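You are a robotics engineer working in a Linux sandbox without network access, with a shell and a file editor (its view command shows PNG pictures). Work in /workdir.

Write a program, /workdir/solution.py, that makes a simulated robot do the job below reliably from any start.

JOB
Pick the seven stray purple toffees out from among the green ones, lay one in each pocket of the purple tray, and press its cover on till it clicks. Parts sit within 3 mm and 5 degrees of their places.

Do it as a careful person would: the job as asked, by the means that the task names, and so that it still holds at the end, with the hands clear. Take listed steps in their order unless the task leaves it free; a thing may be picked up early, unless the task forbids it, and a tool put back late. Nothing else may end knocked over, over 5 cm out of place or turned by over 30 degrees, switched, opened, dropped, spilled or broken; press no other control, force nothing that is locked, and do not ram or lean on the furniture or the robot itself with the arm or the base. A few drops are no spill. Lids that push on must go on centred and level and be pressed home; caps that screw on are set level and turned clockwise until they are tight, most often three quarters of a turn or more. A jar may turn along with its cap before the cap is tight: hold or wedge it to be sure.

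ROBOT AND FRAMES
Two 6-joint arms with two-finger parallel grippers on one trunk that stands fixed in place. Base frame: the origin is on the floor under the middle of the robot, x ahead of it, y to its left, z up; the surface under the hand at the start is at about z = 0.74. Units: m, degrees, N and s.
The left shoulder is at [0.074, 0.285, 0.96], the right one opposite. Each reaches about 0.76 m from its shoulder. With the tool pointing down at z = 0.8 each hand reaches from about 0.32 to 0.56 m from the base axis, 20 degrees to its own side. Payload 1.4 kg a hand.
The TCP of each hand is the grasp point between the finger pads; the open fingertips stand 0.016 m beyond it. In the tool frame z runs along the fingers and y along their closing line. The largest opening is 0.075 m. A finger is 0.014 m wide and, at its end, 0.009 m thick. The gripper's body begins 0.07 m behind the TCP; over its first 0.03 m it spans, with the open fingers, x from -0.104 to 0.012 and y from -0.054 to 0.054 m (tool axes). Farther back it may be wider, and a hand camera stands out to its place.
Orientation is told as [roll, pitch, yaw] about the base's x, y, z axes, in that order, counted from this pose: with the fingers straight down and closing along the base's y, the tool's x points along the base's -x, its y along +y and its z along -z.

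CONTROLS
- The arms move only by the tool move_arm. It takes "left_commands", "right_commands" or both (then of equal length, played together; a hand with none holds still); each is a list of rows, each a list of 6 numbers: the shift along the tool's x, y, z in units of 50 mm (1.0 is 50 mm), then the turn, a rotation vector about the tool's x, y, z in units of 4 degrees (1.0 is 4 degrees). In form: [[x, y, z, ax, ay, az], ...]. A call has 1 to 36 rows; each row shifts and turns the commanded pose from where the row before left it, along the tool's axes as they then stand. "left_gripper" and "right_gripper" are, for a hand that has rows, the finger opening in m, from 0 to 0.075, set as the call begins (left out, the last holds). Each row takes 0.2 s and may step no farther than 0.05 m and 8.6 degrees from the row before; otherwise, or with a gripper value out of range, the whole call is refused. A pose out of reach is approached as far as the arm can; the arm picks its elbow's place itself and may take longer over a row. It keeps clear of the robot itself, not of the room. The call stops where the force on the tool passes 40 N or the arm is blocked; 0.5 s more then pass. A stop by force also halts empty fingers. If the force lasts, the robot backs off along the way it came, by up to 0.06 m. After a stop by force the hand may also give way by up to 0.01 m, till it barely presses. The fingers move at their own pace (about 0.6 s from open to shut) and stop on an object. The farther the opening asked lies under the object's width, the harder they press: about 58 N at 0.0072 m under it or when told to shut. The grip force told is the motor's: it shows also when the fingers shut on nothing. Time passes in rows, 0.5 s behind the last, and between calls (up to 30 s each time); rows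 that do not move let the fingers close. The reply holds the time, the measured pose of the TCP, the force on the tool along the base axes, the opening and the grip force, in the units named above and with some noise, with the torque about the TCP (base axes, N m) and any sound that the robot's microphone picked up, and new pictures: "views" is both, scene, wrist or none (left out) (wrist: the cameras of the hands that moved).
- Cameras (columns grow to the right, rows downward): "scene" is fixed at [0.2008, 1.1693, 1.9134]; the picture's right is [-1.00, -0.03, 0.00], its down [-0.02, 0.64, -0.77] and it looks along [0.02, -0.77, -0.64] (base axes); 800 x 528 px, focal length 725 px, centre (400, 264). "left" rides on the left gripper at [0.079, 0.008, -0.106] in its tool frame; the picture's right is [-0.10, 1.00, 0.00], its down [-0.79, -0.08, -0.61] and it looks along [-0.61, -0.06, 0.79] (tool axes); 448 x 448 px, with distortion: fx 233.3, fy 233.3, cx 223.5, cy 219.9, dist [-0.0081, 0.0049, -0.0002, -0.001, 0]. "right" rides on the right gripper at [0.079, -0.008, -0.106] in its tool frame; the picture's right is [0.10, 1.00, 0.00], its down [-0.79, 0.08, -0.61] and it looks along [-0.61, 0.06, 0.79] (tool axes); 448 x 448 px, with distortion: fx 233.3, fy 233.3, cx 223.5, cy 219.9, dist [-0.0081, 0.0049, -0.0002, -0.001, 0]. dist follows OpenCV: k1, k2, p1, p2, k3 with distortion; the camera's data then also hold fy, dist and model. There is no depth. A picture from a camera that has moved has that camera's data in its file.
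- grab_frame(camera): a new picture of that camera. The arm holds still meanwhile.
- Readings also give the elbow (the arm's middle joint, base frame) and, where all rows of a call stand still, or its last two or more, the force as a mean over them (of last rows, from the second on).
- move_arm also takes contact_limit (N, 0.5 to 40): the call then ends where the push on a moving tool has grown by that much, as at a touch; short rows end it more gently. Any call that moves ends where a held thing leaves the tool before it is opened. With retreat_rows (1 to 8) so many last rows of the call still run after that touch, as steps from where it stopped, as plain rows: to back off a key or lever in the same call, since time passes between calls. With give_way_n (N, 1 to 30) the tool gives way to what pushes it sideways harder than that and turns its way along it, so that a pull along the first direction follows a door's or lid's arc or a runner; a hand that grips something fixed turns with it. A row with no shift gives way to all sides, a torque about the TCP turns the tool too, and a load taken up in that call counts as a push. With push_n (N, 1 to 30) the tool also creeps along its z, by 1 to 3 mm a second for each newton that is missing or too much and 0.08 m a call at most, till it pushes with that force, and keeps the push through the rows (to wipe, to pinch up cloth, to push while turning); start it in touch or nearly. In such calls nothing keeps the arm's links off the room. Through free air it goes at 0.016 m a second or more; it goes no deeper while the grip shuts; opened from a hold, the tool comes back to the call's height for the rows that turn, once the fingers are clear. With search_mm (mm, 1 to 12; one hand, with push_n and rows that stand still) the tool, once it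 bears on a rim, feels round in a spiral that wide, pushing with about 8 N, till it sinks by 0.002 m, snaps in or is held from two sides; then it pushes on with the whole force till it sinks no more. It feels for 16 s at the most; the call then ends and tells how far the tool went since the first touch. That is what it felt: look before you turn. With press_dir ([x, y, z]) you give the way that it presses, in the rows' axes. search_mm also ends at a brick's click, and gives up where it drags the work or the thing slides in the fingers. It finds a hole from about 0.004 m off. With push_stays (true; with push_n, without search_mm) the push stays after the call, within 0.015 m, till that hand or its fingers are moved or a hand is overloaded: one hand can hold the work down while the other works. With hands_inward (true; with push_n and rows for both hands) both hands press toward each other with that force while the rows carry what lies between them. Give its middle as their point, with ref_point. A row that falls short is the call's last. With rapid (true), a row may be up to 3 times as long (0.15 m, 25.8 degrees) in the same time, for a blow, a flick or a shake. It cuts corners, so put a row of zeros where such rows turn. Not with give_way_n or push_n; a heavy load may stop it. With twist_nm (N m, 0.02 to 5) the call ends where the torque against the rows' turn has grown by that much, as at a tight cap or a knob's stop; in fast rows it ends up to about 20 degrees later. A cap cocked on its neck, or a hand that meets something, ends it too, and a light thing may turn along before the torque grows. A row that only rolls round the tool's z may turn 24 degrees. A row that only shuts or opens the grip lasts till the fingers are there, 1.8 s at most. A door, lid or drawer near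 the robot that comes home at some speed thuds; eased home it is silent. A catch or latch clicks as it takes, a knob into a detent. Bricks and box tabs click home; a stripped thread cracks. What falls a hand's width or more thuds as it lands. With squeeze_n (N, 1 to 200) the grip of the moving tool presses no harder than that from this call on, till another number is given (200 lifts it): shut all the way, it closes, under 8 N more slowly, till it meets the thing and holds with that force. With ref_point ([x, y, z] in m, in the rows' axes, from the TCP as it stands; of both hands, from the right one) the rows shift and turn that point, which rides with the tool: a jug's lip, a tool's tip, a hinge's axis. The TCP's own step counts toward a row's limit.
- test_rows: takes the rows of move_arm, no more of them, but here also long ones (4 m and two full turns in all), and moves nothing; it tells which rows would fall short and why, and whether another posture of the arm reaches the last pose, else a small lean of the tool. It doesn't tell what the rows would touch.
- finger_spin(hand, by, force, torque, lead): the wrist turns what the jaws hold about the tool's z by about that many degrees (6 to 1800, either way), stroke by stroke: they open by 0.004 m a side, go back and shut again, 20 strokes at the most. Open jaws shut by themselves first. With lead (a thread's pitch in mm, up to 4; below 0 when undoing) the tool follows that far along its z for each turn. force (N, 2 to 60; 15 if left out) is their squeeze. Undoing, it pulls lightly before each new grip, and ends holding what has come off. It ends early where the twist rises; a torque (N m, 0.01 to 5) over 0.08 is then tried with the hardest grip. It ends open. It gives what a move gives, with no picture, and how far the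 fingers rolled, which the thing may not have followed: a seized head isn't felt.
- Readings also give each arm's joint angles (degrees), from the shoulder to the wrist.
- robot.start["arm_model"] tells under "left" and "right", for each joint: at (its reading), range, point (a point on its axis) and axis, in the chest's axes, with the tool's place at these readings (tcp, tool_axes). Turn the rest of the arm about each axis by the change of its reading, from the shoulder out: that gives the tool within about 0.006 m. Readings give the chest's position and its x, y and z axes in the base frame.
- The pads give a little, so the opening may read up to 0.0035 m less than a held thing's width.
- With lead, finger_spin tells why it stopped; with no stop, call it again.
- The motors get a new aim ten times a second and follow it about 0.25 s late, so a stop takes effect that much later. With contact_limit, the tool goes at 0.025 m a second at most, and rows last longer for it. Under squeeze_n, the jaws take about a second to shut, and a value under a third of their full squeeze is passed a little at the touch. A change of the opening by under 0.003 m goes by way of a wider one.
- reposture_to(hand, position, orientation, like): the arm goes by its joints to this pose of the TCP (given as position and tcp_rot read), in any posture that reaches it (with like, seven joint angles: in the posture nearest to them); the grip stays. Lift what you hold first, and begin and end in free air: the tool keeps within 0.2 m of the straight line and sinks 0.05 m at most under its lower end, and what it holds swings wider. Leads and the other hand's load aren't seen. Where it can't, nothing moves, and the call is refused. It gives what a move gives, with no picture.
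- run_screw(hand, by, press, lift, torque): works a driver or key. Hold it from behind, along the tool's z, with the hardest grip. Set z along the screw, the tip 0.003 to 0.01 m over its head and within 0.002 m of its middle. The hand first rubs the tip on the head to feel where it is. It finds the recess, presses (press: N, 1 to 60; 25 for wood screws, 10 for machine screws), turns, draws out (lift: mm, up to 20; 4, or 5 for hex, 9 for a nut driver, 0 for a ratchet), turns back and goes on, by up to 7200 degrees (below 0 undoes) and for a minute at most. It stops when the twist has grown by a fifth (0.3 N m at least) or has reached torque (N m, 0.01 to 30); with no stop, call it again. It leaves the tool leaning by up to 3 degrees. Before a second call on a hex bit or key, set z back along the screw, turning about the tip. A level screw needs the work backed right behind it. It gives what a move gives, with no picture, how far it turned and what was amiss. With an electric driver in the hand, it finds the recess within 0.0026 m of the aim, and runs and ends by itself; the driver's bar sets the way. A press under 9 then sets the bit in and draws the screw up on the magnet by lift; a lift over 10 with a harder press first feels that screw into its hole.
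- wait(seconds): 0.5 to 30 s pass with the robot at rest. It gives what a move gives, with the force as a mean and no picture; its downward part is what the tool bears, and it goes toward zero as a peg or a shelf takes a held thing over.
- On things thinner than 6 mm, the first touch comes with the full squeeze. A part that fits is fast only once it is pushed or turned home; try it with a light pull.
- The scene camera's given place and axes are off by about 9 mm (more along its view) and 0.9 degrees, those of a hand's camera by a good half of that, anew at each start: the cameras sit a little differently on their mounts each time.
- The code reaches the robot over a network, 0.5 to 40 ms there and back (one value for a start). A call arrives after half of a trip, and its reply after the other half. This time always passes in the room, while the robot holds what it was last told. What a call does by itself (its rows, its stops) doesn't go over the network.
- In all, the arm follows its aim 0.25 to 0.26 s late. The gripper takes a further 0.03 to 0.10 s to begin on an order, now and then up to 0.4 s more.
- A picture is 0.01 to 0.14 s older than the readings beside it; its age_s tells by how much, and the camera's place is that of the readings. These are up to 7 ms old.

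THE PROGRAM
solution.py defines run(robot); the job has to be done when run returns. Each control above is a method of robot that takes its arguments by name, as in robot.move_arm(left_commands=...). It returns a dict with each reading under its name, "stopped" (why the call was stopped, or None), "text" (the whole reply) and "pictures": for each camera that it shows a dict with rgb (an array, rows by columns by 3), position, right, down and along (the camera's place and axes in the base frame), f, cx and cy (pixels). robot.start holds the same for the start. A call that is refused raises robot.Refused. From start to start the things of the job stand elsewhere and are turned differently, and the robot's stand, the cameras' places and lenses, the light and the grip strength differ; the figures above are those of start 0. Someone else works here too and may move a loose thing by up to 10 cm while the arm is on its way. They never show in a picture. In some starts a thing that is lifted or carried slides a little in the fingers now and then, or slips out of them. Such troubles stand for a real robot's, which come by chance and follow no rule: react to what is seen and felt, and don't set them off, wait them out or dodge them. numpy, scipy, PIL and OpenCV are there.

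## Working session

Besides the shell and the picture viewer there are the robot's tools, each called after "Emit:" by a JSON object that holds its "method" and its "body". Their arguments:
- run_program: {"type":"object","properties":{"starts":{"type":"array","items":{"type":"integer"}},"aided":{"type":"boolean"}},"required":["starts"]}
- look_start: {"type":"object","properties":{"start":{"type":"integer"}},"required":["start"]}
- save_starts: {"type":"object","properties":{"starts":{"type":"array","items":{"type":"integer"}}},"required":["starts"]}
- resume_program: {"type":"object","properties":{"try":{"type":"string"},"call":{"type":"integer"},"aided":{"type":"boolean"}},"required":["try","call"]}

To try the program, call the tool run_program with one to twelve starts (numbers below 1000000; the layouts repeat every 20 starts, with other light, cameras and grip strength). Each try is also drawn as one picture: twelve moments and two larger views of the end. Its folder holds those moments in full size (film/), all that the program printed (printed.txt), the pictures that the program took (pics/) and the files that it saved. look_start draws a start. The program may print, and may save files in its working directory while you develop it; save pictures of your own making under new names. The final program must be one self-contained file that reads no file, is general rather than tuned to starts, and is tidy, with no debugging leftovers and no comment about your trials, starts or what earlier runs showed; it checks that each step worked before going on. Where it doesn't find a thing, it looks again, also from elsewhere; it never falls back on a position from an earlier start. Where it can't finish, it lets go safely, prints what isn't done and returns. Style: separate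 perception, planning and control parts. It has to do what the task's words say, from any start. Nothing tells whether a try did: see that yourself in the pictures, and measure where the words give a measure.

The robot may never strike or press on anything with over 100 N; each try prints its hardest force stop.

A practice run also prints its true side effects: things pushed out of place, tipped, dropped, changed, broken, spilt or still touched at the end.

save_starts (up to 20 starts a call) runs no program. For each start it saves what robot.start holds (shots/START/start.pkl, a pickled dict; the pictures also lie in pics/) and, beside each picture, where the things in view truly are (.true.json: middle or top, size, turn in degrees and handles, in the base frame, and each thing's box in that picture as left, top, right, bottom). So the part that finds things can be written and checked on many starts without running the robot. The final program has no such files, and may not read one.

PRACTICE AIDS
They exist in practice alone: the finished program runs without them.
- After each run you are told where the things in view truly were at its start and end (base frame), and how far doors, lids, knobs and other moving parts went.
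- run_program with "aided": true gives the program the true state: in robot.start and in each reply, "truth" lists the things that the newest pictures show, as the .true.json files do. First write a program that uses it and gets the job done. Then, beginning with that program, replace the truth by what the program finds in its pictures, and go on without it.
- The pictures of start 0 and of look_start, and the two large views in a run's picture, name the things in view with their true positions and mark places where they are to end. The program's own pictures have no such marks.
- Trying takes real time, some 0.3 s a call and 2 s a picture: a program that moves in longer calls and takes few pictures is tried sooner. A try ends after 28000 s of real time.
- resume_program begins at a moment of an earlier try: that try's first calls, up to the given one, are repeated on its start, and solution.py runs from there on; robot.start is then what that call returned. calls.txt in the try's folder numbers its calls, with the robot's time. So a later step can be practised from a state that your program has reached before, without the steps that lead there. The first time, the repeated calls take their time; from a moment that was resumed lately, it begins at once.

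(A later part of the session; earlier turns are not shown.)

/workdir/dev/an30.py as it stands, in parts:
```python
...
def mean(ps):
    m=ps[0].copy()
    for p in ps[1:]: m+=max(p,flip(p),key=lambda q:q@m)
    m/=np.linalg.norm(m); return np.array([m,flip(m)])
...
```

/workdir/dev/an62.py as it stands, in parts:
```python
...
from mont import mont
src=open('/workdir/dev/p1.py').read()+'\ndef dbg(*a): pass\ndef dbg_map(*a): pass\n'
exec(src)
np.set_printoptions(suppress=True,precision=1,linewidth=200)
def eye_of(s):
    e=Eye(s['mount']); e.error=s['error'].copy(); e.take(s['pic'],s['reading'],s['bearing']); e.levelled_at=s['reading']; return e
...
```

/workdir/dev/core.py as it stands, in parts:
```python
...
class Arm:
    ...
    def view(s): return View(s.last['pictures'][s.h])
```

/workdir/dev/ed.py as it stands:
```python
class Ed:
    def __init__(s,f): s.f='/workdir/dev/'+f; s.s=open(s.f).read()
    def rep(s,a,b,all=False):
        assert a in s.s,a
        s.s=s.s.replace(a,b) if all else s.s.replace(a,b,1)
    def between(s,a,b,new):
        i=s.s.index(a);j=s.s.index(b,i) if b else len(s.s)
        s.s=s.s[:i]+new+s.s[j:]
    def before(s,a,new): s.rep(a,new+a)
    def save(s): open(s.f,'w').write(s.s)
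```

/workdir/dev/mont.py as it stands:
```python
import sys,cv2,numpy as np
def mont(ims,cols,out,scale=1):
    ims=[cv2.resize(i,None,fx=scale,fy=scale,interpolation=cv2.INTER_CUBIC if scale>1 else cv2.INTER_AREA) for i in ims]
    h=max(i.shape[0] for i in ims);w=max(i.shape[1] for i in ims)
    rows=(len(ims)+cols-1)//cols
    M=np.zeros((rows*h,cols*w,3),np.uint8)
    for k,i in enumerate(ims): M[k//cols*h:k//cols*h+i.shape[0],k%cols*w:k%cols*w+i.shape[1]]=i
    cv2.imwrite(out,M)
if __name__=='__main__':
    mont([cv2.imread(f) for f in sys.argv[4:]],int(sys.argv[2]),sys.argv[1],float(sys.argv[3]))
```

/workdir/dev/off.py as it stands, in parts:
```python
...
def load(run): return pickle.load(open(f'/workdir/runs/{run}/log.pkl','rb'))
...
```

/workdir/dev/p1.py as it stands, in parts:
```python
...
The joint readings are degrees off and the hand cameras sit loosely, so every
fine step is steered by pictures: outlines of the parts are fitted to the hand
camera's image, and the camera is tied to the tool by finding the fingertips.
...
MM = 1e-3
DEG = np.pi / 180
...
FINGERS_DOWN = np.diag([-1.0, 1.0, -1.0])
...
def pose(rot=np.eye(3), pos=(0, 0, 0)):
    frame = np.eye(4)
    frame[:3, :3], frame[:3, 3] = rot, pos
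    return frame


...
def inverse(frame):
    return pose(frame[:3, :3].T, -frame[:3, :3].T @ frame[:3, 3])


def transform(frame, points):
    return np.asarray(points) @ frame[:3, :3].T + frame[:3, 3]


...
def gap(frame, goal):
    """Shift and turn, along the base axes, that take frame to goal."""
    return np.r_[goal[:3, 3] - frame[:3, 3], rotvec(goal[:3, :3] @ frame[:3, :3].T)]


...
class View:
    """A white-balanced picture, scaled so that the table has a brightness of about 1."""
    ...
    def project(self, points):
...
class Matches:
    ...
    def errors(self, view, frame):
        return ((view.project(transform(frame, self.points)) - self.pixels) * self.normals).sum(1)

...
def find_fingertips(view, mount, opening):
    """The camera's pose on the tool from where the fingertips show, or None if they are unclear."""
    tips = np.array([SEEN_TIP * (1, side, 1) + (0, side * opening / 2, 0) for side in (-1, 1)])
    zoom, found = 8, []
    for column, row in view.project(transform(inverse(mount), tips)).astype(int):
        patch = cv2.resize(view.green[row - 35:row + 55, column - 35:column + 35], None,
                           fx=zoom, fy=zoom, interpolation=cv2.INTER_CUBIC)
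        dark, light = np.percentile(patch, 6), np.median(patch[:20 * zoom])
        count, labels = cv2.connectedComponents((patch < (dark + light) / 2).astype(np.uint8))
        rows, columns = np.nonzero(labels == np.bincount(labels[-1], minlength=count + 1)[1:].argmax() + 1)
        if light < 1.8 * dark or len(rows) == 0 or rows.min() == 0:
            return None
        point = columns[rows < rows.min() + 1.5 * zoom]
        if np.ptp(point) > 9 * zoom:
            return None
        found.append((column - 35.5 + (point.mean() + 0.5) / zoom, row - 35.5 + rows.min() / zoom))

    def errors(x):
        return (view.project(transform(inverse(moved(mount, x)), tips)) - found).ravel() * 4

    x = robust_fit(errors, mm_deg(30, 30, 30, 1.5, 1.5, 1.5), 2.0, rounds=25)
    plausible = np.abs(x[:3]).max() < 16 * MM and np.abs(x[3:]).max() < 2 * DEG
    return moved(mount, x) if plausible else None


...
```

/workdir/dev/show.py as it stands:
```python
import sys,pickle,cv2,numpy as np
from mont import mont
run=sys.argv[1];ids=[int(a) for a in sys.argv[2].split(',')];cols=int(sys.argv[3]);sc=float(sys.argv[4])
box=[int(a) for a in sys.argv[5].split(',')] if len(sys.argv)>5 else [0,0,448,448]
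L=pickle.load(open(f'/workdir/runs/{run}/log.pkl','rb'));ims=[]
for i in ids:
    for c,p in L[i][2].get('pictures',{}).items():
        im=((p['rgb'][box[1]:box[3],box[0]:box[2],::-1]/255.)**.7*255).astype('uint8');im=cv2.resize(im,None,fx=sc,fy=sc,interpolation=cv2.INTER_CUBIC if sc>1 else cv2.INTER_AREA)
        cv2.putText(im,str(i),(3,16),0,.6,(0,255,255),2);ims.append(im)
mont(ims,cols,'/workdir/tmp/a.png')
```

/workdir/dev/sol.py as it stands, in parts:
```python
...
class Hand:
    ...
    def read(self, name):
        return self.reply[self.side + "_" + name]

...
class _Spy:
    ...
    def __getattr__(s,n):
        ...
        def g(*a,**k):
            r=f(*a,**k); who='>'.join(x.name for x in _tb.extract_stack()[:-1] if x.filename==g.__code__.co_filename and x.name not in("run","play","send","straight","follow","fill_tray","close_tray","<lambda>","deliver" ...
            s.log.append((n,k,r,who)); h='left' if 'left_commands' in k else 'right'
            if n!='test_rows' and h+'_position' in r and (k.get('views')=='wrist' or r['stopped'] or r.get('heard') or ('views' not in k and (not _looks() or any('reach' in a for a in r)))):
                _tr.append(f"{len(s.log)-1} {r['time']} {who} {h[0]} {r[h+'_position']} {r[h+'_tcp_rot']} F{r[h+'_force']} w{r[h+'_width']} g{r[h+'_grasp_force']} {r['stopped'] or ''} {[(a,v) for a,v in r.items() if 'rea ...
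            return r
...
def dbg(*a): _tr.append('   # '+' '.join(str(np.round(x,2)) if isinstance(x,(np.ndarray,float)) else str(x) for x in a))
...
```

Emit:
{"method": "run_program", "body": {"starts": [131,127,128,133,121,130,137,136,122,135,134,125]}}

```text
start 131: the program ran to its end; ended at 880 s after 624 calls; force stops 0; side effects: none; picture: runs/035_start131/film.png
truly, at the start (base frame, m): tasting tray middle [0.277, -0.496, 0.747], turned -90.0 degrees; purple toffee middle [0.356, -0.102, 0.752], turned 162.0 degrees; purple toffee middle [0.325, -0.246, 0.752], turned 158.0 degrees; purple toffee middle [0.455, -0.079, 0.752], turned -21.0 degrees; purple toffee middle [0.423, -0.173, 0.752], turned 124.0 degrees; purple toffee middle [0.403, -0.31, 0.752], turned -93.0 degrees; purple toffee middle [0.514, -0.135, 0.752], turned -1.0 degrees; purple toffee middle [0.51, -0.249, 0.752], turned 173.0 degrees; tray cover middle [0.498, -0.56, 0.765], turned 108.0 degrees; stand post middle [0.343, 0.055, 0.795], turned -90.0 degrees; stand post middle [0.343, 0.125, 0.795], turned -90.0 degrees; green toffee middle [0.38, -0.05, 0.752], turned -99.0 degrees; lollipop sign middle [0.435, 0.09, 0.807], turned -90.0 degrees; green toffee middle [0.322, -0.309, 0.752], turned 89.0 degrees; green toffee middle [0.348, -0.152, 0.752], turned 67.0 degrees; parts holder middle [0.388, 0.09, 0.75], turned -90.0 degrees
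truly, at the end (base frame, m): tasting tray middle [0.277, -0.496, 0.747], turned -90.0 degrees; purple toffee middle [0.313, -0.451, 0.754], turned 90.0 degrees; purple toffee middle [0.24, -0.561, 0.754], turned 91.0 degrees; purple toffee middle [0.313, -0.54, 0.754], turned -90.0 degrees; purple toffee middle [0.312, -0.496, 0.754], turned 91.0 degrees; purple toffee middle [0.24, -0.473, 0.754], turned -89.0 degrees; purple toffee middle [0.24, -0.517, 0.754], turned 90.0 degrees; purple toffee middle [0.24, -0.429, 0.754], turned 90.0 degrees; tray cover middle [0.277, -0.496, 0.771], turned 90.0 degrees; green toffee middle [0.322, -0.309, 0.752], turned 89.0 degrees; stand shelf middle [0.243, 0.315, 0.749], turned -90.0 degrees; stand base middle [0.368, 0.315, 0.753], turned -90.0 degrees; green toffee middle [0.485, -0.343, 0.752], turned -104.0 degrees; green toffee middle [0.416, -0.258, 0.752], turned -97.0 degrees; green toffee middle [0.497, -0.304, 0.752], turned 88.0 degrees; stand post middle [0.343, 0.125, 0.795], turned -90.0 degrees
Done.

start 127: the program ran to its end; ended at 1236 s after 665 calls; force stops 0; side effects: none; picture: runs/035_start127/film.png
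truly, at the start (base frame, m): tasting tray middle [0.335, -0.53, 0.747], turned -64.0 degrees; purple toffee middle [0.24, -0.134, 0.752], turned 172.0 degrees; purple toffee middle [0.235, -0.281, 0.752], turned 168.0 degrees; purple toffee middle [0.334, -0.094, 0.752], turned -11.0 degrees; purple toffee middle [0.319, -0.193, 0.752], turned 134.0 degrees; purple toffee middle [0.322, -0.331, 0.752], turned -83.0 degrees; purple toffee middle [0.401, -0.139, 0.752], turned 9.0 degrees; purple toffee middle [0.417, -0.252, 0.752], turned -177.0 degrees; tray cover middle [0.602, -0.401, 0.765], turned -100.0 degrees; stand post middle [0.343, 0.055, 0.795], turned -90.0 degrees; green toffee middle [0.408, -0.349, 0.752], turned -94.0 degrees; green toffee middle [0.413, -0.309, 0.752], turned 98.0 degrees; green toffee middle [0.326, -0.278, 0.752], turned -87.0 degrees; green toffee middle [0.242, -0.344, 0.752], turned 99.0 degrees; green toffee middle [0.255, -0.079, 0.752], turned -89.0 degrees; stand post middle [0.343, 0.125, 0.795], turned -90.0 degrees
truly, at the end (base frame, m): tasting tray middle [0.335, -0.529, 0.747], turned -64.0 degrees; purple toffee middle [0.293, -0.524, 0.754], turned 116.0 degrees; purple toffee middle [0.272, -0.486, 0.754], turned 116.0 degrees; purple toffee middle [0.349, -0.474, 0.754], turned -64.0 degrees; purple toffee middle [0.332, -0.605, 0.754], turned 115.0 degrees; purple toffee middle [0.308, -0.555, 0.759], turned -64.0 degrees; purple toffee middle [0.385, -0.555, 0.754], turned 120.0 degrees; purple toffee middle [0.368, -0.514, 0.754], turned 117.0 degrees; tray cover middle [0.602, -0.401, 0.765], turned -100.0 degrees; green toffee middle [0.411, -0.086, 0.752], turned 91.0 degrees; green toffee middle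 [0.397, -0.192, 0.752], turned -77.0 degrees; green toffee middle [0.315, -0.141, 0.752], turned -96.0 degrees; stand post middle [0.343, 0.055, 0.795], turned -90.0 degrees; lollipop sign middle [0.435, 0.09, 0.807], turned -90.0 degrees; low sweet bin middle [0.328, -0.214, 0.765], turned -90.0 degrees; green toffee middle [0.255, -0.079, 0.752], turned -89.0 degrees
Trying again: no more purple toffees are to be seen
Trying again: no more purple toffees are to be seen
Trying again: no more purple toffees are to be seen
Trying again: no more purple toffees are to be seen
Trying again: no more purple toffees are to be seen
Trying again: no more purple toffees are to be seen
Trying again: no more purple toffees are to be seen
Trying again: no more purple toffees are to be seen
Trying again: no more purple toffees are to be seen
Trying again: no more purple toffees are to be seen
Trying again: no more purple toffees are to be seen
Not done: 1 pockets lack a toffee, and the cover is off.

start 128: the program ran to its end; ended at 903 s after 642 calls; force stops 0; side effects: none; picture: runs/035_start128/film.png
truly, at the start (base frame, m): tasting tray middle [0.25, -0.301, 0.747], turned -80.0 degrees; purple toffee middle [0.303, 0.105, 0.752], turned 172.0 degrees; purple toffee middle [0.297, -0.041, 0.752], turned 168.0 degrees; purple toffee middle [0.397, 0.145, 0.752], turned -11.0 degrees; purple toffee middle [0.382, 0.046, 0.752], turned 134.0 degrees; purple toffee middle [0.385, -0.092, 0.752], turned -83.0 degrees; purple toffee middle [0.464, 0.099, 0.752], turned 9.0 degrees; purple toffee middle [0.479, -0.014, 0.752], turned -177.0 degrees; tray cover middle [0.513, -0.289, 0.765], turned 28.0 degrees; stand post middle [0.293, 0.375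, 0.795], turned -90.0 degrees; lollipop sign middle [0.385, 0.34, 0.807], turned -90.0 degrees; stand post middle [0.293, 0.305, 0.795], turned -90.0 degrees; parts holder middle [0.338, 0.34, 0.75], turned -90.0 degrees; green toffee middle [0.304, -0.105, 0.752], turned 99.0 degrees; stand base middle [0.318, 0.565, 0.753], turned -90.0 degrees; green toffee middle [0.47, -0.111, 0.752], turned -94.0 degrees
truly, at the end (base frame, m): tasting tray middle [0.28, -0.296, 0.747], turned -80.0 degrees; purple toffee middle [0.314, -0.29, 0.754], turned 101.0 degrees; purple toffee middle [0.24, -0.281, 0.754], turned 103.0 degrees; purple toffee middle [0.248, -0.324, 0.754], turned 100.0 degrees; purple toffee middle [0.307, -0.248, 0.754], turned 100.0 degrees; purple toffee middle [0.233, -0.238, 0.754], turned -80.0 degrees; purple toffee middle [0.256, -0.368, 0.754], turned -80.0 degrees; purple toffee middle [0.323, -0.334, 0.754], turned 100.0 degrees; tray cover middle [0.28, -0.296, 0.771], turned -80.0 degrees; stand post middle [0.293, 0.375, 0.795], turned -90.0 degrees; lollipop sign middle [0.385, 0.34, 0.807], turned -90.0 degrees; green toffee middle [0.304, -0.105, 0.752], turned 99.0 degrees; parts holder middle [0.338, 0.34, 0.75], turned -90.0 degrees; green toffee middle [0.47, -0.111, 0.752], turned -94.0 degrees; green toffee middle [0.388, -0.039, 0.752], turned -87.0 degrees; green toffee middle [0.476, -0.071, 0.752], turned 98.0 degrees
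Done.

start 133: the program ran to its end; ended at 932 s after 626 calls; force stops 0; side effects: none; picture: runs/035_start133/film.png
truly, at the start (base frame, m): tasting tray middle [0.246, -0.289, 0.747], turned -77.0 degrees; purple toffee middle [0.188, 0.124, 0.752], turned 177.0 degrees; purple toffee middle [0.195, -0.023, 0.752], turned 173.0 degrees; purple toffee middle [0.278, 0.172, 0.752], turned -6.0 degrees; purple toffee middle [0.272, 0.072, 0.752], turned 139.0 degrees; purple toffee middle [0.287, -0.065, 0.752], turned -78.0 degrees; purple toffee middle [0.349, 0.133, 0.752], turned 14.0 degrees; purple toffee middle [0.374, 0.021, 0.752], turned -172.0 degrees; tray cover middle [0.506, -0.282, 0.765], turned -42.0 degrees; green toffee middle [0.295, 0.025, 0.752], turned 98.0 degrees; green toffee middle [0.286, -0.012, 0.752], turned -82.0 degrees; low sweet bin middle [0.282, 0.052, 0.765], turned -85.0 degrees; green toffee middle [0.211, 0.025, 0.752], turned -101.0 degrees; green toffee middle [0.349, 0.079, 0.752], turned -72.0 degrees; green toffee middle [0.193, 0.073, 0.752], turned 82.0 degrees; green toffee middle [0.263, 0.123, 0.752], turned -91.0 degrees
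truly, at the end (base frame, m): tasting tray middle [0.274, -0.283, 0.747], turned -77.0 degrees; purple toffee middle [0.309, -0.276, 0.754], turned 102.0 degrees; purple toffee middle [0.245, -0.314, 0.754], turned 103.0 degrees; purple toffee middle [0.319, -0.32, 0.754], turned 103.0 degrees; purple toffee middle [0.299, -0.233, 0.754], turned 103.0 degrees; purple toffee middle [0.234, -0.27, 0.754], turned -77.0 degrees; purple toffee middle [0.223, -0.226, 0.754], turned -76.0 degrees; purple toffee middle [0.254, -0.355, 0.754], turned 103.0 degrees; tray cover middle [0.274, -0.283, 0.771], turned -77.0 degrees; stand post middle [0.293, 0.375, 0.795], turned -90.0 degrees; lollipop sign middle [0.385, 0.34, 0.807], turned -90.0 degrees; stand post middle [0.293, 0.305, 0.795], turned -90.0 degrees; green toffee middle [0.241, -0.081, 0.752], turned 104.0 degrees; parts holder middle [0.338, 0.34, 0.75], turned -90.0 degrees; green toffee middle [0.407, -0.071, 0.752], turned -89.0 degrees; green toffee middle [0.409, -0.031, 0.752], turned 103.0 degrees
Done.

start 121: the program ran to its end; ended at 203 s after 175 calls; force stops 0; side effects: none; picture: runs/035_start121/film.png
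truly, at the start (base frame, m): tasting tray middle [0.253, -0.243, 0.747], turned -88.0 degrees; purple toffee middle [0.249, 0.159, 0.752], turned 159.0 degrees; purple toffee middle [0.212, 0.017, 0.752], turned 155.0 degrees; purple toffee middle [0.35, 0.177, 0.752], turned -24.0 degrees; purple toffee middle [0.314, 0.084, 0.752], turned 121.0 degrees; purple toffee middle [0.287, -0.052, 0.752], turned -96.0 degrees; purple toffee middle [0.405, 0.118, 0.752], turned -4.0 degrees; purple toffee middle [0.396, 0.005, 0.752], turned 170.0 degrees; tray cover middle [0.461, -0.261, 0.765], turned -79.0 degrees; green toffee middle [0.242, 0.057, 0.752], turned -119.0 degrees; green toffee middle [0.321, 0.032, 0.752], turned 80.0 degrees; green toffee middle [0.239, 0.109, 0.752], turned 64.0 degrees; green toffee middle [0.302, -0.001, 0.752], turned -100.0 degrees; low sweet bin middle [0.318, 0.061, 0.765], turned -103.0 degrees; green toffee middle [0.321, 0.136, 0.752], turned -109.0 degrees; green toffee middle [0.206, -0.047, 0.752], turned 86.0 degrees
truly, at the end (base frame, m): tasting tray middle [0.253, -0.243, 0.747], turned -88.0 degrees; purple toffee middle [0.249, 0.159, 0.752], turned 159.0 degrees; purple toffee middle [0.212, 0.017, 0.752], turned 155.0 degrees; purple toffee middle [0.35, 0.177, 0.752], turned -24.0 degrees; purple toffee middle [0.314, 0.084, 0.752], turned 121.0 degrees; purple toffee middle [0.287, -0.052, 0.752], turned -96.0 degrees; purple toffee middle [0.405, 0.118, 0.752], turned -4.0 degrees; purple toffee middle [0.396, 0.005, 0.752], turned 170.0 degrees; tray cover middle [0.461, -0.261, 0.765], turned -79.0 degrees; lollipop sign middle [0.385, 0.34, 0.807], turned -90.0 degrees; stand post middle [0.293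, 0.305, 0.795], turned -90.0 degrees; parts holder middle [0.338, 0.34, 0.75], turned -90.0 degrees; green toffee middle [0.367, -0.088, 0.752], turned -107.0 degrees; green toffee middle [0.276, 0.209, 0.752], turned -102.0 degrees; green toffee middle [0.381, -0.05, 0.752], turned 85.0 degrees; green toffee middle [0.321, 0.136, 0.752], turned -109.0 degrees
Trying again: the right fingertips don't show clearly
Trying again: the right fingertips don't show clearly
Trying again: the right fingertips don't show clearly
Trying again: the right fingertips don't show clearly
Trying again: the right fingertips don't show clearly
Trying again: the right fingertips don't show clearly
Trying again: the right fingertips don't show clearly
Trying again: the right fingertips don't show clearly
Trying again: the right fingertips don't show clearly
Trying again: the right fingertips don't show clearly
Not done: 7 pockets lack a toffee, and the cover is off.

start 130: the program ran to its end; ended at 690 s after 483 calls; force stops 0; side effects: none; picture: runs/035_start130/film.png
truly, at the start (base frame, m): tasting tray middle [0.23, -0.278, 0.747], turned -94.0 degrees; purple toffee middle [0.248, 0.109, 0.752], turned 178.0 degrees; purple toffee middle [0.259, -0.037, 0.752], turned 174.0 degrees; purple toffee middle [0.338, 0.159, 0.752], turned -5.0 degrees; purple toffee middle [0.333, 0.059, 0.752], turned 140.0 degrees; purple toffee middle [0.351, -0.078, 0.752], turned -77.0 degrees; purple toffee middle [0.409, 0.121, 0.752], turned 15.0 degrees; purple toffee middle [0.437, 0.01, 0.752], turned -171.0 degrees; tray cover middle [0.527, -0.282, 0.765], turned 6.0 degrees; stand post middle [0.293, 0.375, 0.795], turned -90.0 degrees; lollipop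 sign middle [0.385, 0.34, 0.807], turned -90.0 degrees; stand post middle [0.293, 0.305, 0.795], turned -90.0 degrees; parts holder middle [0.338, 0.34, 0.75], turned -90.0 degrees; stand base middle [0.318, 0.565, 0.753], turned -90.0 degrees; green toffee middle [0.273, -0.099, 0.752], turned 105.0 degrees; stand shelf middle [0.193, 0.565, 0.749], turned -90.0 degrees
truly, at the end (base frame, m): tasting tray middle [0.257, -0.28, 0.747], turned -94.0 degrees; purple toffee middle [0.293, -0.285, 0.754], turned 86.0 degrees; purple toffee middle [0.29, -0.325, 0.754], turned 85.0 degrees; purple toffee middle [0.219, -0.299, 0.754], turned 88.0 degrees; purple toffee middle [0.296, -0.239, 0.754], turned 86.0 degrees; purple toffee middle [0.224, -0.253, 0.754], turned -94.0 degrees; purple toffee middle [0.227, -0.212, 0.754], turned 82.0 degrees; purple toffee middle [0.215, -0.344, 0.754], turned -92.0 degrees; tray cover middle [0.257, -0.28, 0.771], turned -94.0 degrees; stand post middle [0.293, 0.375, 0.795], turned -90.0 degrees; lollipop sign middle [0.385, 0.34, 0.807], turned -90.0 degrees; stand post middle [0.293, 0.305, 0.795], turned -90.0 degrees; green toffee middle [0.275, -0.099, 0.752], turned 105.0 degrees; parts holder middle [0.338, 0.34, 0.75], turned -90.0 degrees; stand base middle [0.318, 0.565, 0.753], turned -90.0 degrees; green toffee middle [0.441, -0.086, 0.752], turned -88.0 degrees
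Done.

start 137: the program ran to its end; ended at 1246 s after 869 calls; force stops 0; side effects: none; picture: runs/035_start137/film.png
truly, at the start (base frame, m): tasting tray middle [0.236, -0.256, 0.747], turned -91.0 degrees; purple toffee middle [0.205, 0.114, 0.752], turned 175.0 degrees; purple toffee middle [0.208, -0.033, 0.752], turned 171.0 degrees; purple toffee middle [0.296, 0.159, 0.752], turned -8.0 degrees; purple toffee middle [0.287, 0.059, 0.752], turned 137.0 degrees; purple toffee middle [0.298, -0.079, 0.752], turned -80.0 degrees; purple toffee middle [0.366, 0.117, 0.752], turned 12.0 degrees; purple toffee middle [0.388, 0.006, 0.752], turned -174.0 degrees; tray cover middle [0.459, -0.303, 0.765], turned -114.0 degrees; green toffee middle [0.298, -0.025, 0.752], turned -84.0 degrees; green toffee middle [0.308, 0.011, 0.752], turned 96.0 degrees; green toffee middle [0.225, 0.014, 0.752], turned -103.0 degrees; low sweet bin middle [0.297, 0.039, 0.765], turned -87.0 degrees; green toffee middle [0.208, 0.063, 0.752], turned 80.0 degrees; green toffee middle [0.219, -0.096, 0.752], turned 102.0 degrees; green toffee middle [0.28, 0.111, 0.752], turned -93.0 degrees
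truly, at the end (base frame, m): tasting tray middle [0.254, -0.257, 0.747], turned -91.0 degrees; purple toffee middle [0.29, -0.213, 0.754], turned 89.0 degrees; purple toffee middle [0.289, -0.301, 0.754], turned 90.0 degrees; purple toffee middle [0.218, -0.234, 0.754], turned 89.0 degrees; purple toffee middle [0.291, -0.258, 0.754], turned 90.0 degrees; purple toffee middle [0.218, -0.191, 0.754], turned -90.0 degrees; purple toffee middle [0.216, -0.325, 0.754], turned 89.0 degrees; purple toffee middle [0.218, -0.279, 0.754], turned -91.0 degrees; tray cover middle [0.254, -0.257, 0.771], turned -91.0 degrees; lollipop sign middle [0.385, 0.34, 0.807], turned -90.0 degrees; green toffee middle [0.247, -0.096, 0.752], turned 102.0 degrees; parts holder middle [0.338, 0.34, 0.75], turned -90.0 degrees; green toffee middle [0.413, -0.092, 0.752], turned -91.0 degrees; green toffee middle [0.327, -0.025, 0.752], turned -84.0 degrees; green toffee middle [0.416, -0.052, 0.752], turned 101.0 degrees; green toffee middle [0.337, 0.011, 0.752], turned 96.0 degrees
Done.

start 136: the program ran to its end; ended at 1030 s after 700 calls; force stops 0; side effects: none; picture: runs/035_start136/film.png
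truly, at the start (base frame, m): tasting tray middle [0.24, -0.27, 0.747], turned -88.0 degrees; purple toffee middle [0.217, 0.1, 0.752], turned 175.0 degrees; purple toffee middle [0.22, -0.047, 0.752], turned 171.0 degrees; purple toffee middle [0.309, 0.145, 0.752], turned -8.0 degrees; purple toffee middle [0.299, 0.045, 0.752], turned 137.0 degrees; purple toffee middle [0.31, -0.092, 0.752], turned -80.0 degrees; purple toffee middle [0.378, 0.104, 0.752], turned 12.0 degrees; purple toffee middle [0.4, -0.008, 0.752], turned -174.0 degrees; tray cover middle [0.443, -0.309, 0.765], turned -98.0 degrees; stand post middle [0.293, 0.375, 0.795], turned -90.0 degrees; lollipop sign middle [0.385, 0.34, 0.807], turned -90.0 degrees; stand post middle [0.293, 0.305, 0.795], turned -90.0 degrees; parts holder middle [0.338, 0.34, 0.75], turned -90.0 degrees; stand base middle [0.318, 0.565, 0.753], turned -90.0 degrees; stand shelf middle [0.193, 0.565, 0.749], turned -90.0 degrees; green toffee middle [0.385, 0.157, 0.752], turned 94.0 degrees
truly, at the end (base frame, m): tasting tray middle [0.254, -0.269, 0.747], turned -88.0 degrees; purple toffee middle [0.291, -0.312, 0.754], turned 93.0 degrees; purple toffee middle [0.29, -0.224, 0.754], turned 92.0 degrees; purple toffee middle [0.219, -0.293, 0.754], turned 94.0 degrees; purple toffee middle [0.29, -0.268, 0.754], turned 92.0 degrees; purple toffee middle [0.219, -0.337, 0.754], turned -86.0 degrees; purple toffee middle [0.218, -0.248, 0.754], turned 94.0 degrees; purple toffee middle [0.214, -0.204, 0.754], turned -87.0 degrees; tray cover middle [0.254, -0.269, 0.771], turned -88.0 degrees; green toffee middle [0.246, -0.11, 0.752], turned 103.0 degrees; parts holder middle [0.338, 0.34, 0.75], turned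 -90.0 degrees; green toffee middle [0.412, -0.104, 0.752], turned -90.0 degrees; green toffee middle [0.324, -0.039, 0.752], turned -83.0 degrees; green toffee middle [0.414, -0.064, 0.752], turned 102.0 degrees; green toffee middle [0.25, -0.001, 0.752], turned -102.0 degrees; green toffee middle [0.335, -0.002, 0.752], turned 99.0 degrees
Done.

start 122: the program ran to its end; ended at 1146 s after 751 calls; force stops 0; side effects: none; picture: runs/035_start122/film.png
truly, at the start (base frame, m): tasting tray middle [0.268, -0.294, 0.747], turned -89.0 degrees; purple toffee middle [0.244, 0.125, 0.752], turned 176.0 degrees; purple toffee middle [0.25, -0.022, 0.752], turned 172.0 degrees; purple toffee middle [0.335, 0.171, 0.752], turned -7.0 degrees; purple toffee middle [0.327, 0.072, 0.752], turned 138.0 degrees; purple toffee middle [0.341, -0.066, 0.752], turned -79.0 degrees; purple toffee middle [0.405, 0.131, 0.752], turned 13.0 degrees; purple toffee middle [0.429, 0.02, 0.752], turned -173.0 degrees; tray cover middle [0.507, -0.297, 0.765], turned 129.0 degrees; green toffee middle [0.266, 0.025, 0.752], turned -102.0 degrees; green toffee middle [0.249, 0.074, 0.752], turned 81.0 degrees; green toffee middle [0.35, 0.024, 0.752], turned 97.0 degrees; low sweet bin middle [0.338, 0.051, 0.765], turned -86.0 degrees; green toffee middle [0.34, -0.013, 0.752], turned -83.0 degrees; green toffee middle [0.319, 0.123, 0.752], turned -92.0 degrees; green toffee middle [0.263, -0.085, 0.752], turned 103.0 degrees
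truly, at the end (base frame, m): tasting tray middle [0.268, -0.294, 0.747], turned -89.0 degrees; purple toffee middle [0.304, -0.249, 0.754], turned 88.0 degrees; purple toffee middle [0.306, -0.337, 0.754], turned 91.0 degrees; purple toffee middle [0.231, -0.226, 0.754], turned 91.0 degrees; purple toffee middle [0.302, -0.293, 0.754], turned 91.0 degrees; purple toffee middle [0.233, -0.361, 0.754], turned -90.0 degrees; purple toffee middle [0.232, -0.273, 0.754], turned 92.0 degrees; purple toffee middle [0.231, -0.316, 0.754], turned -87.0 degrees; tray cover middle [0.268, -0.294, 0.771], turned 91.0 degrees; stand post middle [0.293, 0.375, 0.795], turned -90.0 degrees; stand post middle [0.293, 0.305, 0.795], turned -90.0 degrees; lollipop sign middle [0.385, 0.34, 0.807], turned -90.0 degrees; parts holder middle [0.338, 0.34, 0.75], turned -90.0 degrees; green toffee middle [0.262, -0.086, 0.752], turned 103.0 degrees; stand base middle [0.318, 0.565, 0.753], turned -90.0 degrees; green toffee middle [0.428, -0.079, 0.752], turned -90.0 degrees
Trying again: the fingers met something
Done.

start 135: the program ran to its end; ended at 909 s after 645 calls; force stops 0; side effects: none; picture: runs/035_start135/film.png
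truly, at the start (base frame, m): tasting tray middle [0.287, -0.291, 0.747], turned -88.0 degrees; purple toffee middle [0.254, 0.125, 0.752], turned 176.0 degrees; purple toffee middle [0.258, -0.022, 0.752], turned 172.0 degrees; purple toffee middle [0.345, 0.171, 0.752], turned -7.0 degrees; purple toffee middle [0.336, 0.072, 0.752], turned 138.0 degrees; purple toffee middle [0.349, -0.066, 0.752], turned -79.0 degrees; purple toffee middle [0.415, 0.131, 0.752], turned 13.0 degrees; purple toffee middle [0.438, 0.019, 0.752], turned -173.0 degrees; tray cover middle [0.551, -0.258, 0.765], turned -154.0 degrees; green toffee middle [0.275, 0.026, 0.752], turned -102.0 degrees; green toffee middle [0.258, 0.075, 0.752], turned 81.0 degrees; low sweet bin middle [0.347, 0.051, 0.765], turned -86.0 degrees; green toffee middle [0.358, 0.024, 0.752], turned 97.0 degrees; green toffee middle [0.329, 0.123, 0.752], turned -92.0 degrees; green toffee middle [0.349, -0.013, 0.752], turned -83.0 degrees; green toffee middle [0.265, 0.181, 0.752], turned -85.0 degrees
truly, at the end (base frame, m): tasting tray middle [0.286, -0.291, 0.747], turned -88.0 degrees; purple toffee middle [0.32, -0.245, 0.754], turned 92.0 degrees; purple toffee middle [0.251, -0.315, 0.754], turned 93.0 degrees; purple toffee middle [0.324, -0.334, 0.754], turned -88.0 degrees; purple toffee middle [0.322, -0.289, 0.754], turned 92.0 degrees; purple toffee middle [0.248, -0.225, 0.754], turned -88.0 degrees; purple toffee middle [0.253, -0.36, 0.754], turned 92.0 degrees; purple toffee middle [0.25, -0.268, 0.754], turned -88.0 degrees; tray cover middle [0.286, -0.291, 0.771], turned 92.0 degrees; lollipop sign middle [0.385, 0.34, 0.807], turned -90.0 degrees; stand post middle [0.293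, 0.305, 0.795], turned -90.0 degrees; parts holder middle [0.338, 0.34, 0.75], turned -90.0 degrees; green toffee middle [0.271, -0.084, 0.752], turned 103.0 degrees; green toffee middle [0.437, -0.078, 0.752], turned -90.0 degrees; green toffee middle [0.349, -0.013, 0.752], turned -83.0 degrees; green toffee middle [0.439, -0.038, 0.752], turned 102.0 degrees
Trying again: the load slipped out
Done.

start 134: the program ran to its end; ended at 963 s after 701 calls; force stops 0; side effects: none; picture: runs/035_start134/film.png
truly, at the start (base frame, m): tasting tray middle [0.267, -0.292, 0.747], turned -79.0 degrees; purple toffee middle [0.241, 0.098, 0.752], turned 172.0 degrees; purple toffee middle [0.235, -0.049, 0.752], turned 168.0 degrees; purple toffee middle [0.336, 0.137, 0.752], turned -11.0 degrees; purple toffee middle [0.32, 0.038, 0.752], turned 134.0 degrees; purple toffee middle [0.323, -0.1, 0.752], turned -83.0 degrees; purple toffee middle [0.402, 0.091, 0.752], turned 9.0 degrees; purple toffee middle [0.417, -0.022, 0.752], turned -177.0 degrees; tray cover middle [0.518, -0.296, 0.765], turned 40.0 degrees; green toffee middle [0.242, 0.047, 0.752], turned 77.0 degrees; green toffee middle [0.256, -0.003, 0.752], turned -106.0 degrees; low sweet bin middle [0.329, 0.017, 0.765], turned -90.0 degrees; green toffee middle [0.316, 0.09, 0.752], turned -96.0 degrees; green toffee middle [0.339, -0.011, 0.752], turned 93.0 degrees; green toffee middle [0.326, -0.047, 0.752], turned -87.0 degrees; green toffee middle [0.398, 0.038, 0.752], turned -77.0 degrees
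truly, at the end (base frame, m): tasting tray middle [0.288, -0.288, 0.747], turned -79.0 degrees; purple toffee middle [0.267, -0.361, 0.754], turned 101.0 degrees; purple toffee middle [0.256, -0.318, 0.754], turned 102.0 degrees; purple toffee middle [0.332, -0.326, 0.754], turned -79.0 degrees; purple toffee middle [0.314, -0.238, 0.754], turned 102.0 degrees; purple toffee middle [0.24, -0.231, 0.754], turned -79.0 degrees; purple toffee middle [0.322, -0.28, 0.754], turned -79.0 degrees; purple toffee middle [0.249, -0.273, 0.754], turned -80.0 degrees; tray cover middle [0.288, -0.288, 0.771], turned 101.0 degrees; stand post middle [0.293, 0.325, 0.795], turned -90.0 degrees; lollipop sign middle [0.385, 0.29, 0.807], turned -90.0 degrees; green toffee middle [0.409, -0.119, 0.752], turned -94.0 degrees; stand post middle [0.293, 0.255, 0.795], turned -90.0 degrees; green toffee middle [0.243, -0.112, 0.752], turned 99.0 degrees; parts holder middle [0.338, 0.29, 0.75], turned -90.0 degrees; green toffee middle [0.414, -0.079, 0.752], turned 98.0 degrees
Trying again: a toffee is gone
Trying again: a toffee is gone
Trying again: a toffee is gone
Trying again: the load slipped out
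Done.

start 125: the program ran to its end; ended at 907 s after 620 calls; force stops 0; side effects: none; picture: runs/035_start125/film.png
truly, at the start (base frame, m): tasting tray middle [0.242, -0.296, 0.747], turned -79.0 degrees; purple toffee middle [0.231, 0.143, 0.752], turned 176.0 degrees; purple toffee middle [0.235, -0.004, 0.752], turned 172.0 degrees; purple toffee middle [0.322, 0.189, 0.752], turned -7.0 degrees; purple toffee middle [0.313, 0.09, 0.752], turned 138.0 degrees; purple toffee middle [0.326, -0.048, 0.752], turned -79.0 degrees; purple toffee middle [0.392, 0.149, 0.752], turned 13.0 degrees; purple toffee middle [0.415, 0.037, 0.752], turned -173.0 degrees; tray cover middle [0.538, -0.272, 0.765], turned -20.0 degrees; green toffee middle [0.252, 0.044, 0.752], turned -102.0 degrees; green toffee middle [0.235, 0.093, 0.752], turned 81.0 degrees; green toffee middle [0.335, 0.042, 0.752], turned 97.0 degrees; green toffee middle [0.326, 0.005, 0.752], turned -83.0 degrees; low sweet bin middle [0.324, 0.069, 0.765], turned -86.0 degrees; green toffee middle [0.306, 0.141, 0.752], turned -92.0 degrees; green toffee middle [0.247, -0.066, 0.752], turned 103.0 degrees
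truly, at the end (base frame, m): tasting tray middle [0.273, -0.289, 0.747], turned -79.0 degrees; purple toffee middle [0.307, -0.282, 0.754], turned 101.0 degrees; purple toffee middle [0.25, -0.36, 0.754], turned 100.0 degrees; purple toffee middle [0.234, -0.275, 0.754], turned 101.0 degrees; purple toffee middle [0.301, -0.237, 0.754], turned 99.0 degrees; purple toffee middle [0.241, -0.317, 0.754], turned -78.0 degrees; purple toffee middle [0.226, -0.23, 0.754], turned -78.0 degrees; purple toffee middle [0.317, -0.325, 0.754], turned 102.0 degrees; tray cover middle [0.273, -0.289, 0.771], turned 100.0 degrees; lollipop sign middle [0.385, 0.34, 0.807], turned -90.0 degrees; stand post middle [0.293, 0.305, 0.795], turned -90.0 degrees; parts holder middle [0.338, 0.34, 0.75], turned -90.0 degrees; green toffee middle [0.247, -0.066, 0.752], turned 103.0 degrees; green toffee middle [0.413, -0.06, 0.752], turned -90.0 degrees; green toffee middle [0.242, 0.199, 0.752], turned -85.0 degrees; green toffee middle [0.415, -0.02, 0.752], turned 102.0 degrees
Trying again: the fingers met something
Done.
```

```bash
cd /workdir; grep -E 'mount|calibrate' runs/035_start121/trace.txt | head -16 | cut -c1-150; cd dev; python3 show.py 035_start121 $(grep -E '^[0-9].*calibrate' ../runs/035_start121/trace.txt | head -8 | awk '{print $1}' | paste -sd,) 4 0.9 0,130,448,400
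```

```text
4 6.3 persist>inspect_tray>locate_tray>look_at>work_with>calibrate>swing r [0.4379, -0.1999, 0.941] [0.5, -19.8, 0.2] F[-0.8, -1.1, -0.5] w0.075 g0.1 
   # mount None
6 8.1 persist>inspect_tray>locate_tray>look_at>work_with>calibrate>swing r [0.4404, -0.2499, 0.9389] [-0.2, -24.5, 9.8] F[1.6, -0.1, -0.2] w0.075 g0.0
   # mount None
8 10.2 persist>inspect_tray>locate_tray>look_at>work_with>calibrate>swing r [0.4398, -0.1494, 0.9417] [0.1, -20.4, 19.9] F[-0.7, -0.7, -0.5] w0.075 g0
9 10.9 persist>inspect_tray>locate_tray>look_at>work_with>calibrate>swing r [0.4398, -0.1494, 0.9417] [0.1, -20.4, 19.9] F[-1.8, -0.3, -0.3] w0.075 g0
   # mount None
11 13.4 persist>inspect_tray>locate_tray>look_at>work_with>calibrate>swing r [0.4405, -0.2982, 0.9372] [0.1, -14.9, -14.4] F[0.4, -0.3, -1.0] w0.075 g
   # mount None
13 16.2 persist>inspect_tray>locate_tray>look_at>work_with>calibrate>swing r [0.4383, -0.1015, 0.9426] [0.0, -25.2, 24.5] F[0.3, -1.1, -0.1] w0.075 g0
   # mount None
15 18.4 persist>inspect_tray>locate_tray>look_at>work_with>calibrate>swing r [0.4387, -0.1999, 0.9377] [0.2, -29.3, 34.7] F[1.6, 0.1, -0.1] w0.075 g0.
   # mount None
17 21.2 persist>inspect_tray>locate_tray>look_at>work_with>calibrate>swing r [0.4403, -0.3489, 0.9419] [0.1, -10.3, 0.4] F[-1.4, 0.4, -1.1] w0.075 g0.
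18 21.9 persist>inspect_tray>locate_tray>look_at>work_with>calibrate>swing r [0.4404, -0.3489, 0.9419] [0.1, -10.3, 0.4] F[-1.6, 0.3, -1.5] w0.075 g0.
   # mount None
```

View /workdir/tmp/a.png

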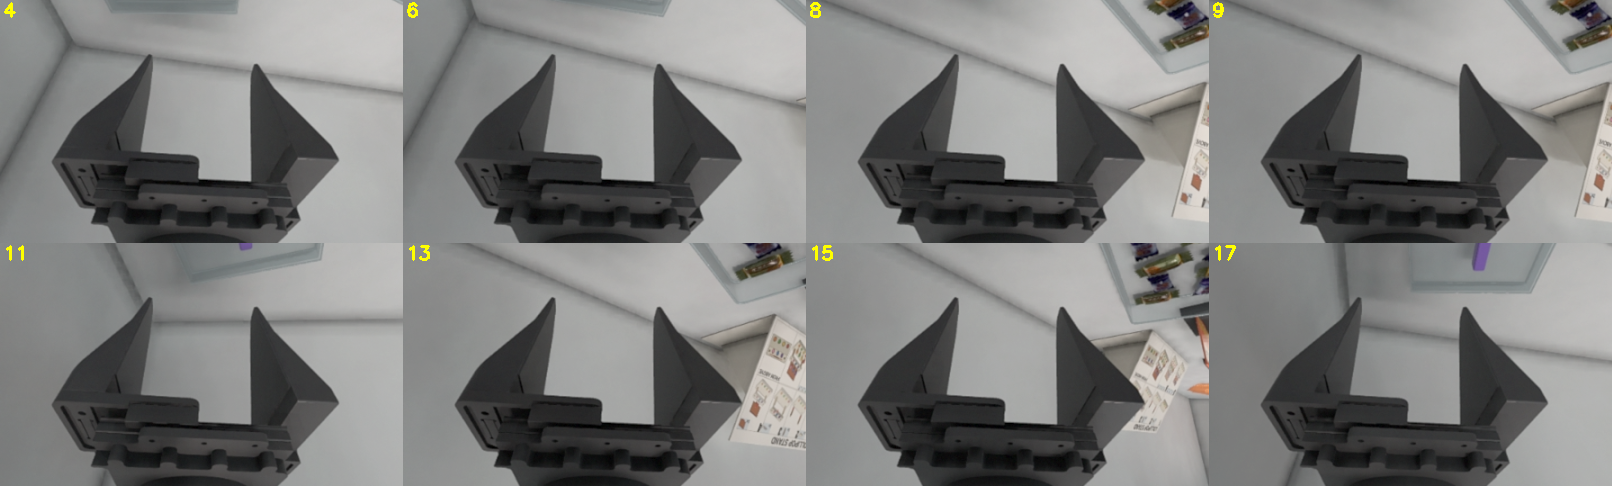

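```bash
cd /workdir/dev && cat > an74.py <<'E'
import glob,sys,pickle,numpy as np
src=open('/workdir/dev/p1.py').read().replace("    plausible = ","    LOG.append((x,errors(x),found,view.project(transform(inverse(mount), tips))))\n    plausible = ")+'\ndef dbg(*a): pass\nLOG=[]\n'
exec(src); np.set_printoptions(suppress=True,precision=1,linewidth=200)
res=[]
for d in sorted(glob.glob('/workdir/runs/0[23]*_start*/log.pkl')):
    if d.split('/')[3][:3] not in ('021','023','028','033','034','035'): continue
    L=pickle.load(open(d,'rb'))
    for side in ('right','left'):
        rd=lambda r: pose(Rotation.from_euler('xyz',r[side+'_tcp_rot'],degrees=True).as_matrix()@FINGERS_DOWN,r[side+'_position'])
        mount=inverse(rd(L[0][2]))@View(L[0][2]['pictures'][side]).pose
        for l in L:
            if 'calibrate' in l[3] and side in (l[2].get('pictures') or {}):
                LOG.clear(); m=find_fingertips(View(l[2]['pictures'][side]),mount,l[2][side+'_width'])
                if LOG:
                    res.append(LOG[0][0]/([MM]*3+[DEG]*3))
                    if m is None or np.abs(res[-1][:3]).max()>11 or np.abs(res[-1][3:]).max()>1.4: print(d.split('/')[3],side,m is None,res[-1],LOG[0][1],(np.array(LOG[0][2])-LOG[0][3]).ravel(),mount[:3,3]/MM)
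                    break
                else: print(d.split('/')[3],side,'unclear')
res=np.array(res); print(len(res),res.mean(0),res.std(0),np.abs(res).max(0))
E
python3 an74.py
```

```text
028_start40 right False [  5.7   5.9 -14.4  -0.1  -0.    0.1] [-0. -0.  0.  0.] [ -3.7  -4.3 -16.1  -5.6] [  79.6   -7.6 -104.7]
028_start45 left True [-18.2  -8.9  21.7  -1.2  -0.    2.3] [-0.  -0.4  0.   0.4] [ -1.   -5.4  33.2 -16.6] [  79.7    7.1 -106.5]
028_start51 left True [ 14.7   1.1 -21.8  -0.3   0.    0.5] [-0.1 -0.1  0.1 34.5] [ 10.7   1.6 -10.2  -6.3] [  79.9    7.3 -106.7]
028_start54 left unclear
028_start54 left unclear
028_start56 left True [ -9.8 -10.7  21.6  -0.1   0.    0.3] [ 0.  -0.1 -0.  79.9] [  6.3   5.6  33.7 -17.3] [  80.1    7.8 -106.8]
028_start59 left unclear
033_start82 left unclear
033_start82 left True [-10.4  -4.   11.3  -1.2  -0.    2.1] [-0.  -0.4  0.   0.4] [ -2.   -2.1  13.9 -10.2] [  80.4    7.4 -106.9]
033_start85 left False [ 0.1  2.  11.5 -0.1  0.   0.1] [ 0. -0. -0.  0.] [-8.1 11.8  0.7 11.1] [  79.9    8.2 -106.4]
033_start90 left unclear
033_start91 left True [  6.9   9.7 -27.7  -0.3  -0.1   0.6] [-0.1 -0.1  0.1 27. ] [ -2.  -11.1 -23.6 -17.7] [  80.     8.  -106.4]
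033_start93 right False [-11.6   2.3   0.3   0.2  -0.1  -0.4] [-0.   0.1  0.  -0.1] [ -6.  -19.    1.5 -16.6] [  79.9   -8.  -105.3]
033_start93 left unclear
033_start93 left unclear
033_start93 left True [ 16.   -1.  -28.8  -0.   -0.    0.1] [-63.7  -0.    0.1   0. ] [31.7 -3.  -9.  -1.1] [  79.9    7.6 -106.5]
033_start96 left False [  9.9   7.4 -14.9  -0.1   0.    0.1] [-0. -0.  0.  0.] [ -1.6   1.5 -17.9   2.6] [  78.1    8.  -103.6]
033_start97 left unclear
033_start97 left unclear
033_start97 left unclear
033_start98 left True [-14.9 -10.7  17.8  -0.3  -0.    0.7] [ 0.  -0.1 -0.  31.9] [  5.6  -6.6  33.1 -19.4] [  80.     7.  -106.7]
034_start104 left unclear
034_start106 left True [-14.   -8.3  26.1   0.1   0.   -0. ] [ 0.  0. -0. -0.] [-3.2  3.5 33.   0.8] [  79.6    8.3 -106.6]
034_start108 right False [11.5  1.2 -7.8 -0.4  0.   0.6] [-0.  -0.2  0.   0.2] [ 2.2 10.2 -9.1  7.2] [  79.5   -7.5 -105.5]
034_start119 left unclear
035_start121 right True [ 11.5  -2.  -17.3   0.2   0.   -0.3] [-0.   0.1  0.  -0.1] [10.7  2.  -7.9  1.2] [  76.6   -7.6 -101.5]
035_start127 right False [  5.2   3.1 -12.7   0.3  -0.   -0.5] [-0.   0.1  0.  -0.1] [  0.   -4.1 -11.3  -3.7] [  79.6   -7.9 -105.2]
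035_start130 right unclear
035_start130 left unclear
035_start133 left unclear
035_start136 left unclear
035_start136 left unclear
87 [ 0.9  0.2 -2.2 -0.1 -0.   0.1] [5.8 3.9 8.6 0.3 0.  0.5] [18.2 10.7 28.8  1.2  0.1  2.3]
```

```bash
cd /workdir/dev && cat > /tmp/e.py <<'E'
import sys; sys.path.insert(0,'/workdir/dev')
from ed import Ed
e=Ed('p1.py')
e.rep('''    zoom, found = 8, []
''','''    zoom, reach, found = 8, 42, []
''')
e.rep('view.green[row - 35:row + 55, column - 35:column + 35]','view.green[row - reach:row + 55, column - reach:column + reach]')
e.rep('''        if np.ptp(point) > 9 * zoom:
            return None
        found.append((column - 35.5 + (point.mean() + 0.5) / zoom, row - 35.5 + rows.min() / zoom))
''','''        if np.ptp(point) > 9 * zoom or abs(point.mean() / zoom - reach) > reach - 4:
            return None
        found.append(np.array([column, row]) - reach - 0.5 + np.array([point.mean() + 0.5, rows.min()]) / zoom)
''')
e.rep('''    plausible = np.abs(x[:3]).max() < 16 * MM and np.abs(x[3:]).max() < 2 * DEG
''','''    plausible = np.abs(errors(x)).max() < 2 and np.abs(x[:3]).max() < 35 * MM and np.abs(x[3:]).max() < 2.5 * DEG
''')
e.save()
E
python3 /tmp/e.py; cat > an75.py <<'E'
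import glob,sys,pickle,numpy as np
def load(f):
    d={}; exec(open(f).read()+'\ndef dbg(*a): pass\n',d); return d
old,new=load('/workdir/dev/p1_v11.py'),load('/workdir/dev/p1.py'); globals().update(new)
np.set_printoptions(suppress=True,precision=1,linewidth=200)
X=[];N=[]
for d in sorted(glob.glob('/workdir/runs/0[23]*_start*/log.pkl')):
    if d.split('/')[3][:3] not in ('021','023','028','033','034','035'): continue
    L=pickle.load(open(d,'rb'))
    for side in ('right','left'):
        rd=lambda r: pose(Rotation.from_euler('xyz',r[side+'_tcp_rot'],degrees=True).as_matrix()@FINGERS_DOWN,r[side+'_position'])
        mount=inverse(rd(L[0][2]))@View(L[0][2]['pictures'][side]).pose
        pics=[l for k,l in enumerate(L[:-1]) if 'calibrate' in l[3] and side in (l[2].get('pictures') or {}) and not L[k+1][2].get('pictures')][:8]
        if not pics: continue
        R=[[m['find_fingertips'](m['View'](l[2]['pictures'][side]),mount,l[2][side+'_width']) for l in pics] for m in (old,new)]
        ref=R[0][-1] if R[0][-1] is not None else R[1][-1]
        f=lambda ms: ' '.join('-' if m is None else f"{np.linalg.norm(gap(ref,m)[:3])/MM:.1f}" for m in ms)
        X.append(gap(mount,ref)[:3]/MM); N.append(len(pics))
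        if [m is None for m in R[0]]!=[m is None for m in R[1]] or len(pics)>4 or any(m is not None and np.linalg.norm(gap(ref,m)[:3])>1*MM for m in R[1]): print(d.split('/')[3],side,'old',f(R[0]),'new',f(R[1]))
print(len(X),np.mean(X,0),np.std(X,0),np.abs(X).max(0),np.bincount(N))
E
python3 an75.py
```

```text
028_start40 right old 1.8 0.1 0.0 new 2.6 0.1 0.0
028_start41 left old 0.3 0.0 new - 0.2
028_start43 left old 0.2 3.0 - 11.7 0.0 new 0.2 3.1 - 11.7 0.0
028_start45 left old - - 0.3 1.6 0.0 new - - 0.3 1.7 0.0
028_start53 right old 1.8 0.1 0.0 new 1.7 0.1 0.0
028_start56 left old - 1.0 0.6 0.0 new - 1.8 0.6 0.2
033_start82 left old - 28.3 1.0 0.0 new - - 1.1 0.1
033_start83 left old 0.1 5.4 - 8.7 0.0 new 0.1 - - - 0.1
033_start97 left old - - 0.2 1.2 0.0 new - - 0.2 1.2 0.0
033_start98 left old - 0.9 0.0 new 1.0 0.9 0.0
034_start102 left old 0.1 13.4 0.0 new 0.0 - 0.0
034_start106 left old - 0.1 7.8 0.0 new - 0.2 7.6 -
034_start108 left old 0.0 - 0.0 new - - 0.0
034_start112 left old 0.1 0.0 new 0.1 -
035_start121 right old - - - - - - - - new 1.0 0.8 0.9 0.9 1.0 1.0 - 0.0
035_start133 left old - 0.1 12.0 - 0.0 new 0.1 0.1 10.2 - -
87 [ 1.2  0.6 -2.7] [4.4 3.2 5.3] [12.5  7.6 18.2] [ 0  0 55 23  3  5  0  0  1]
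```

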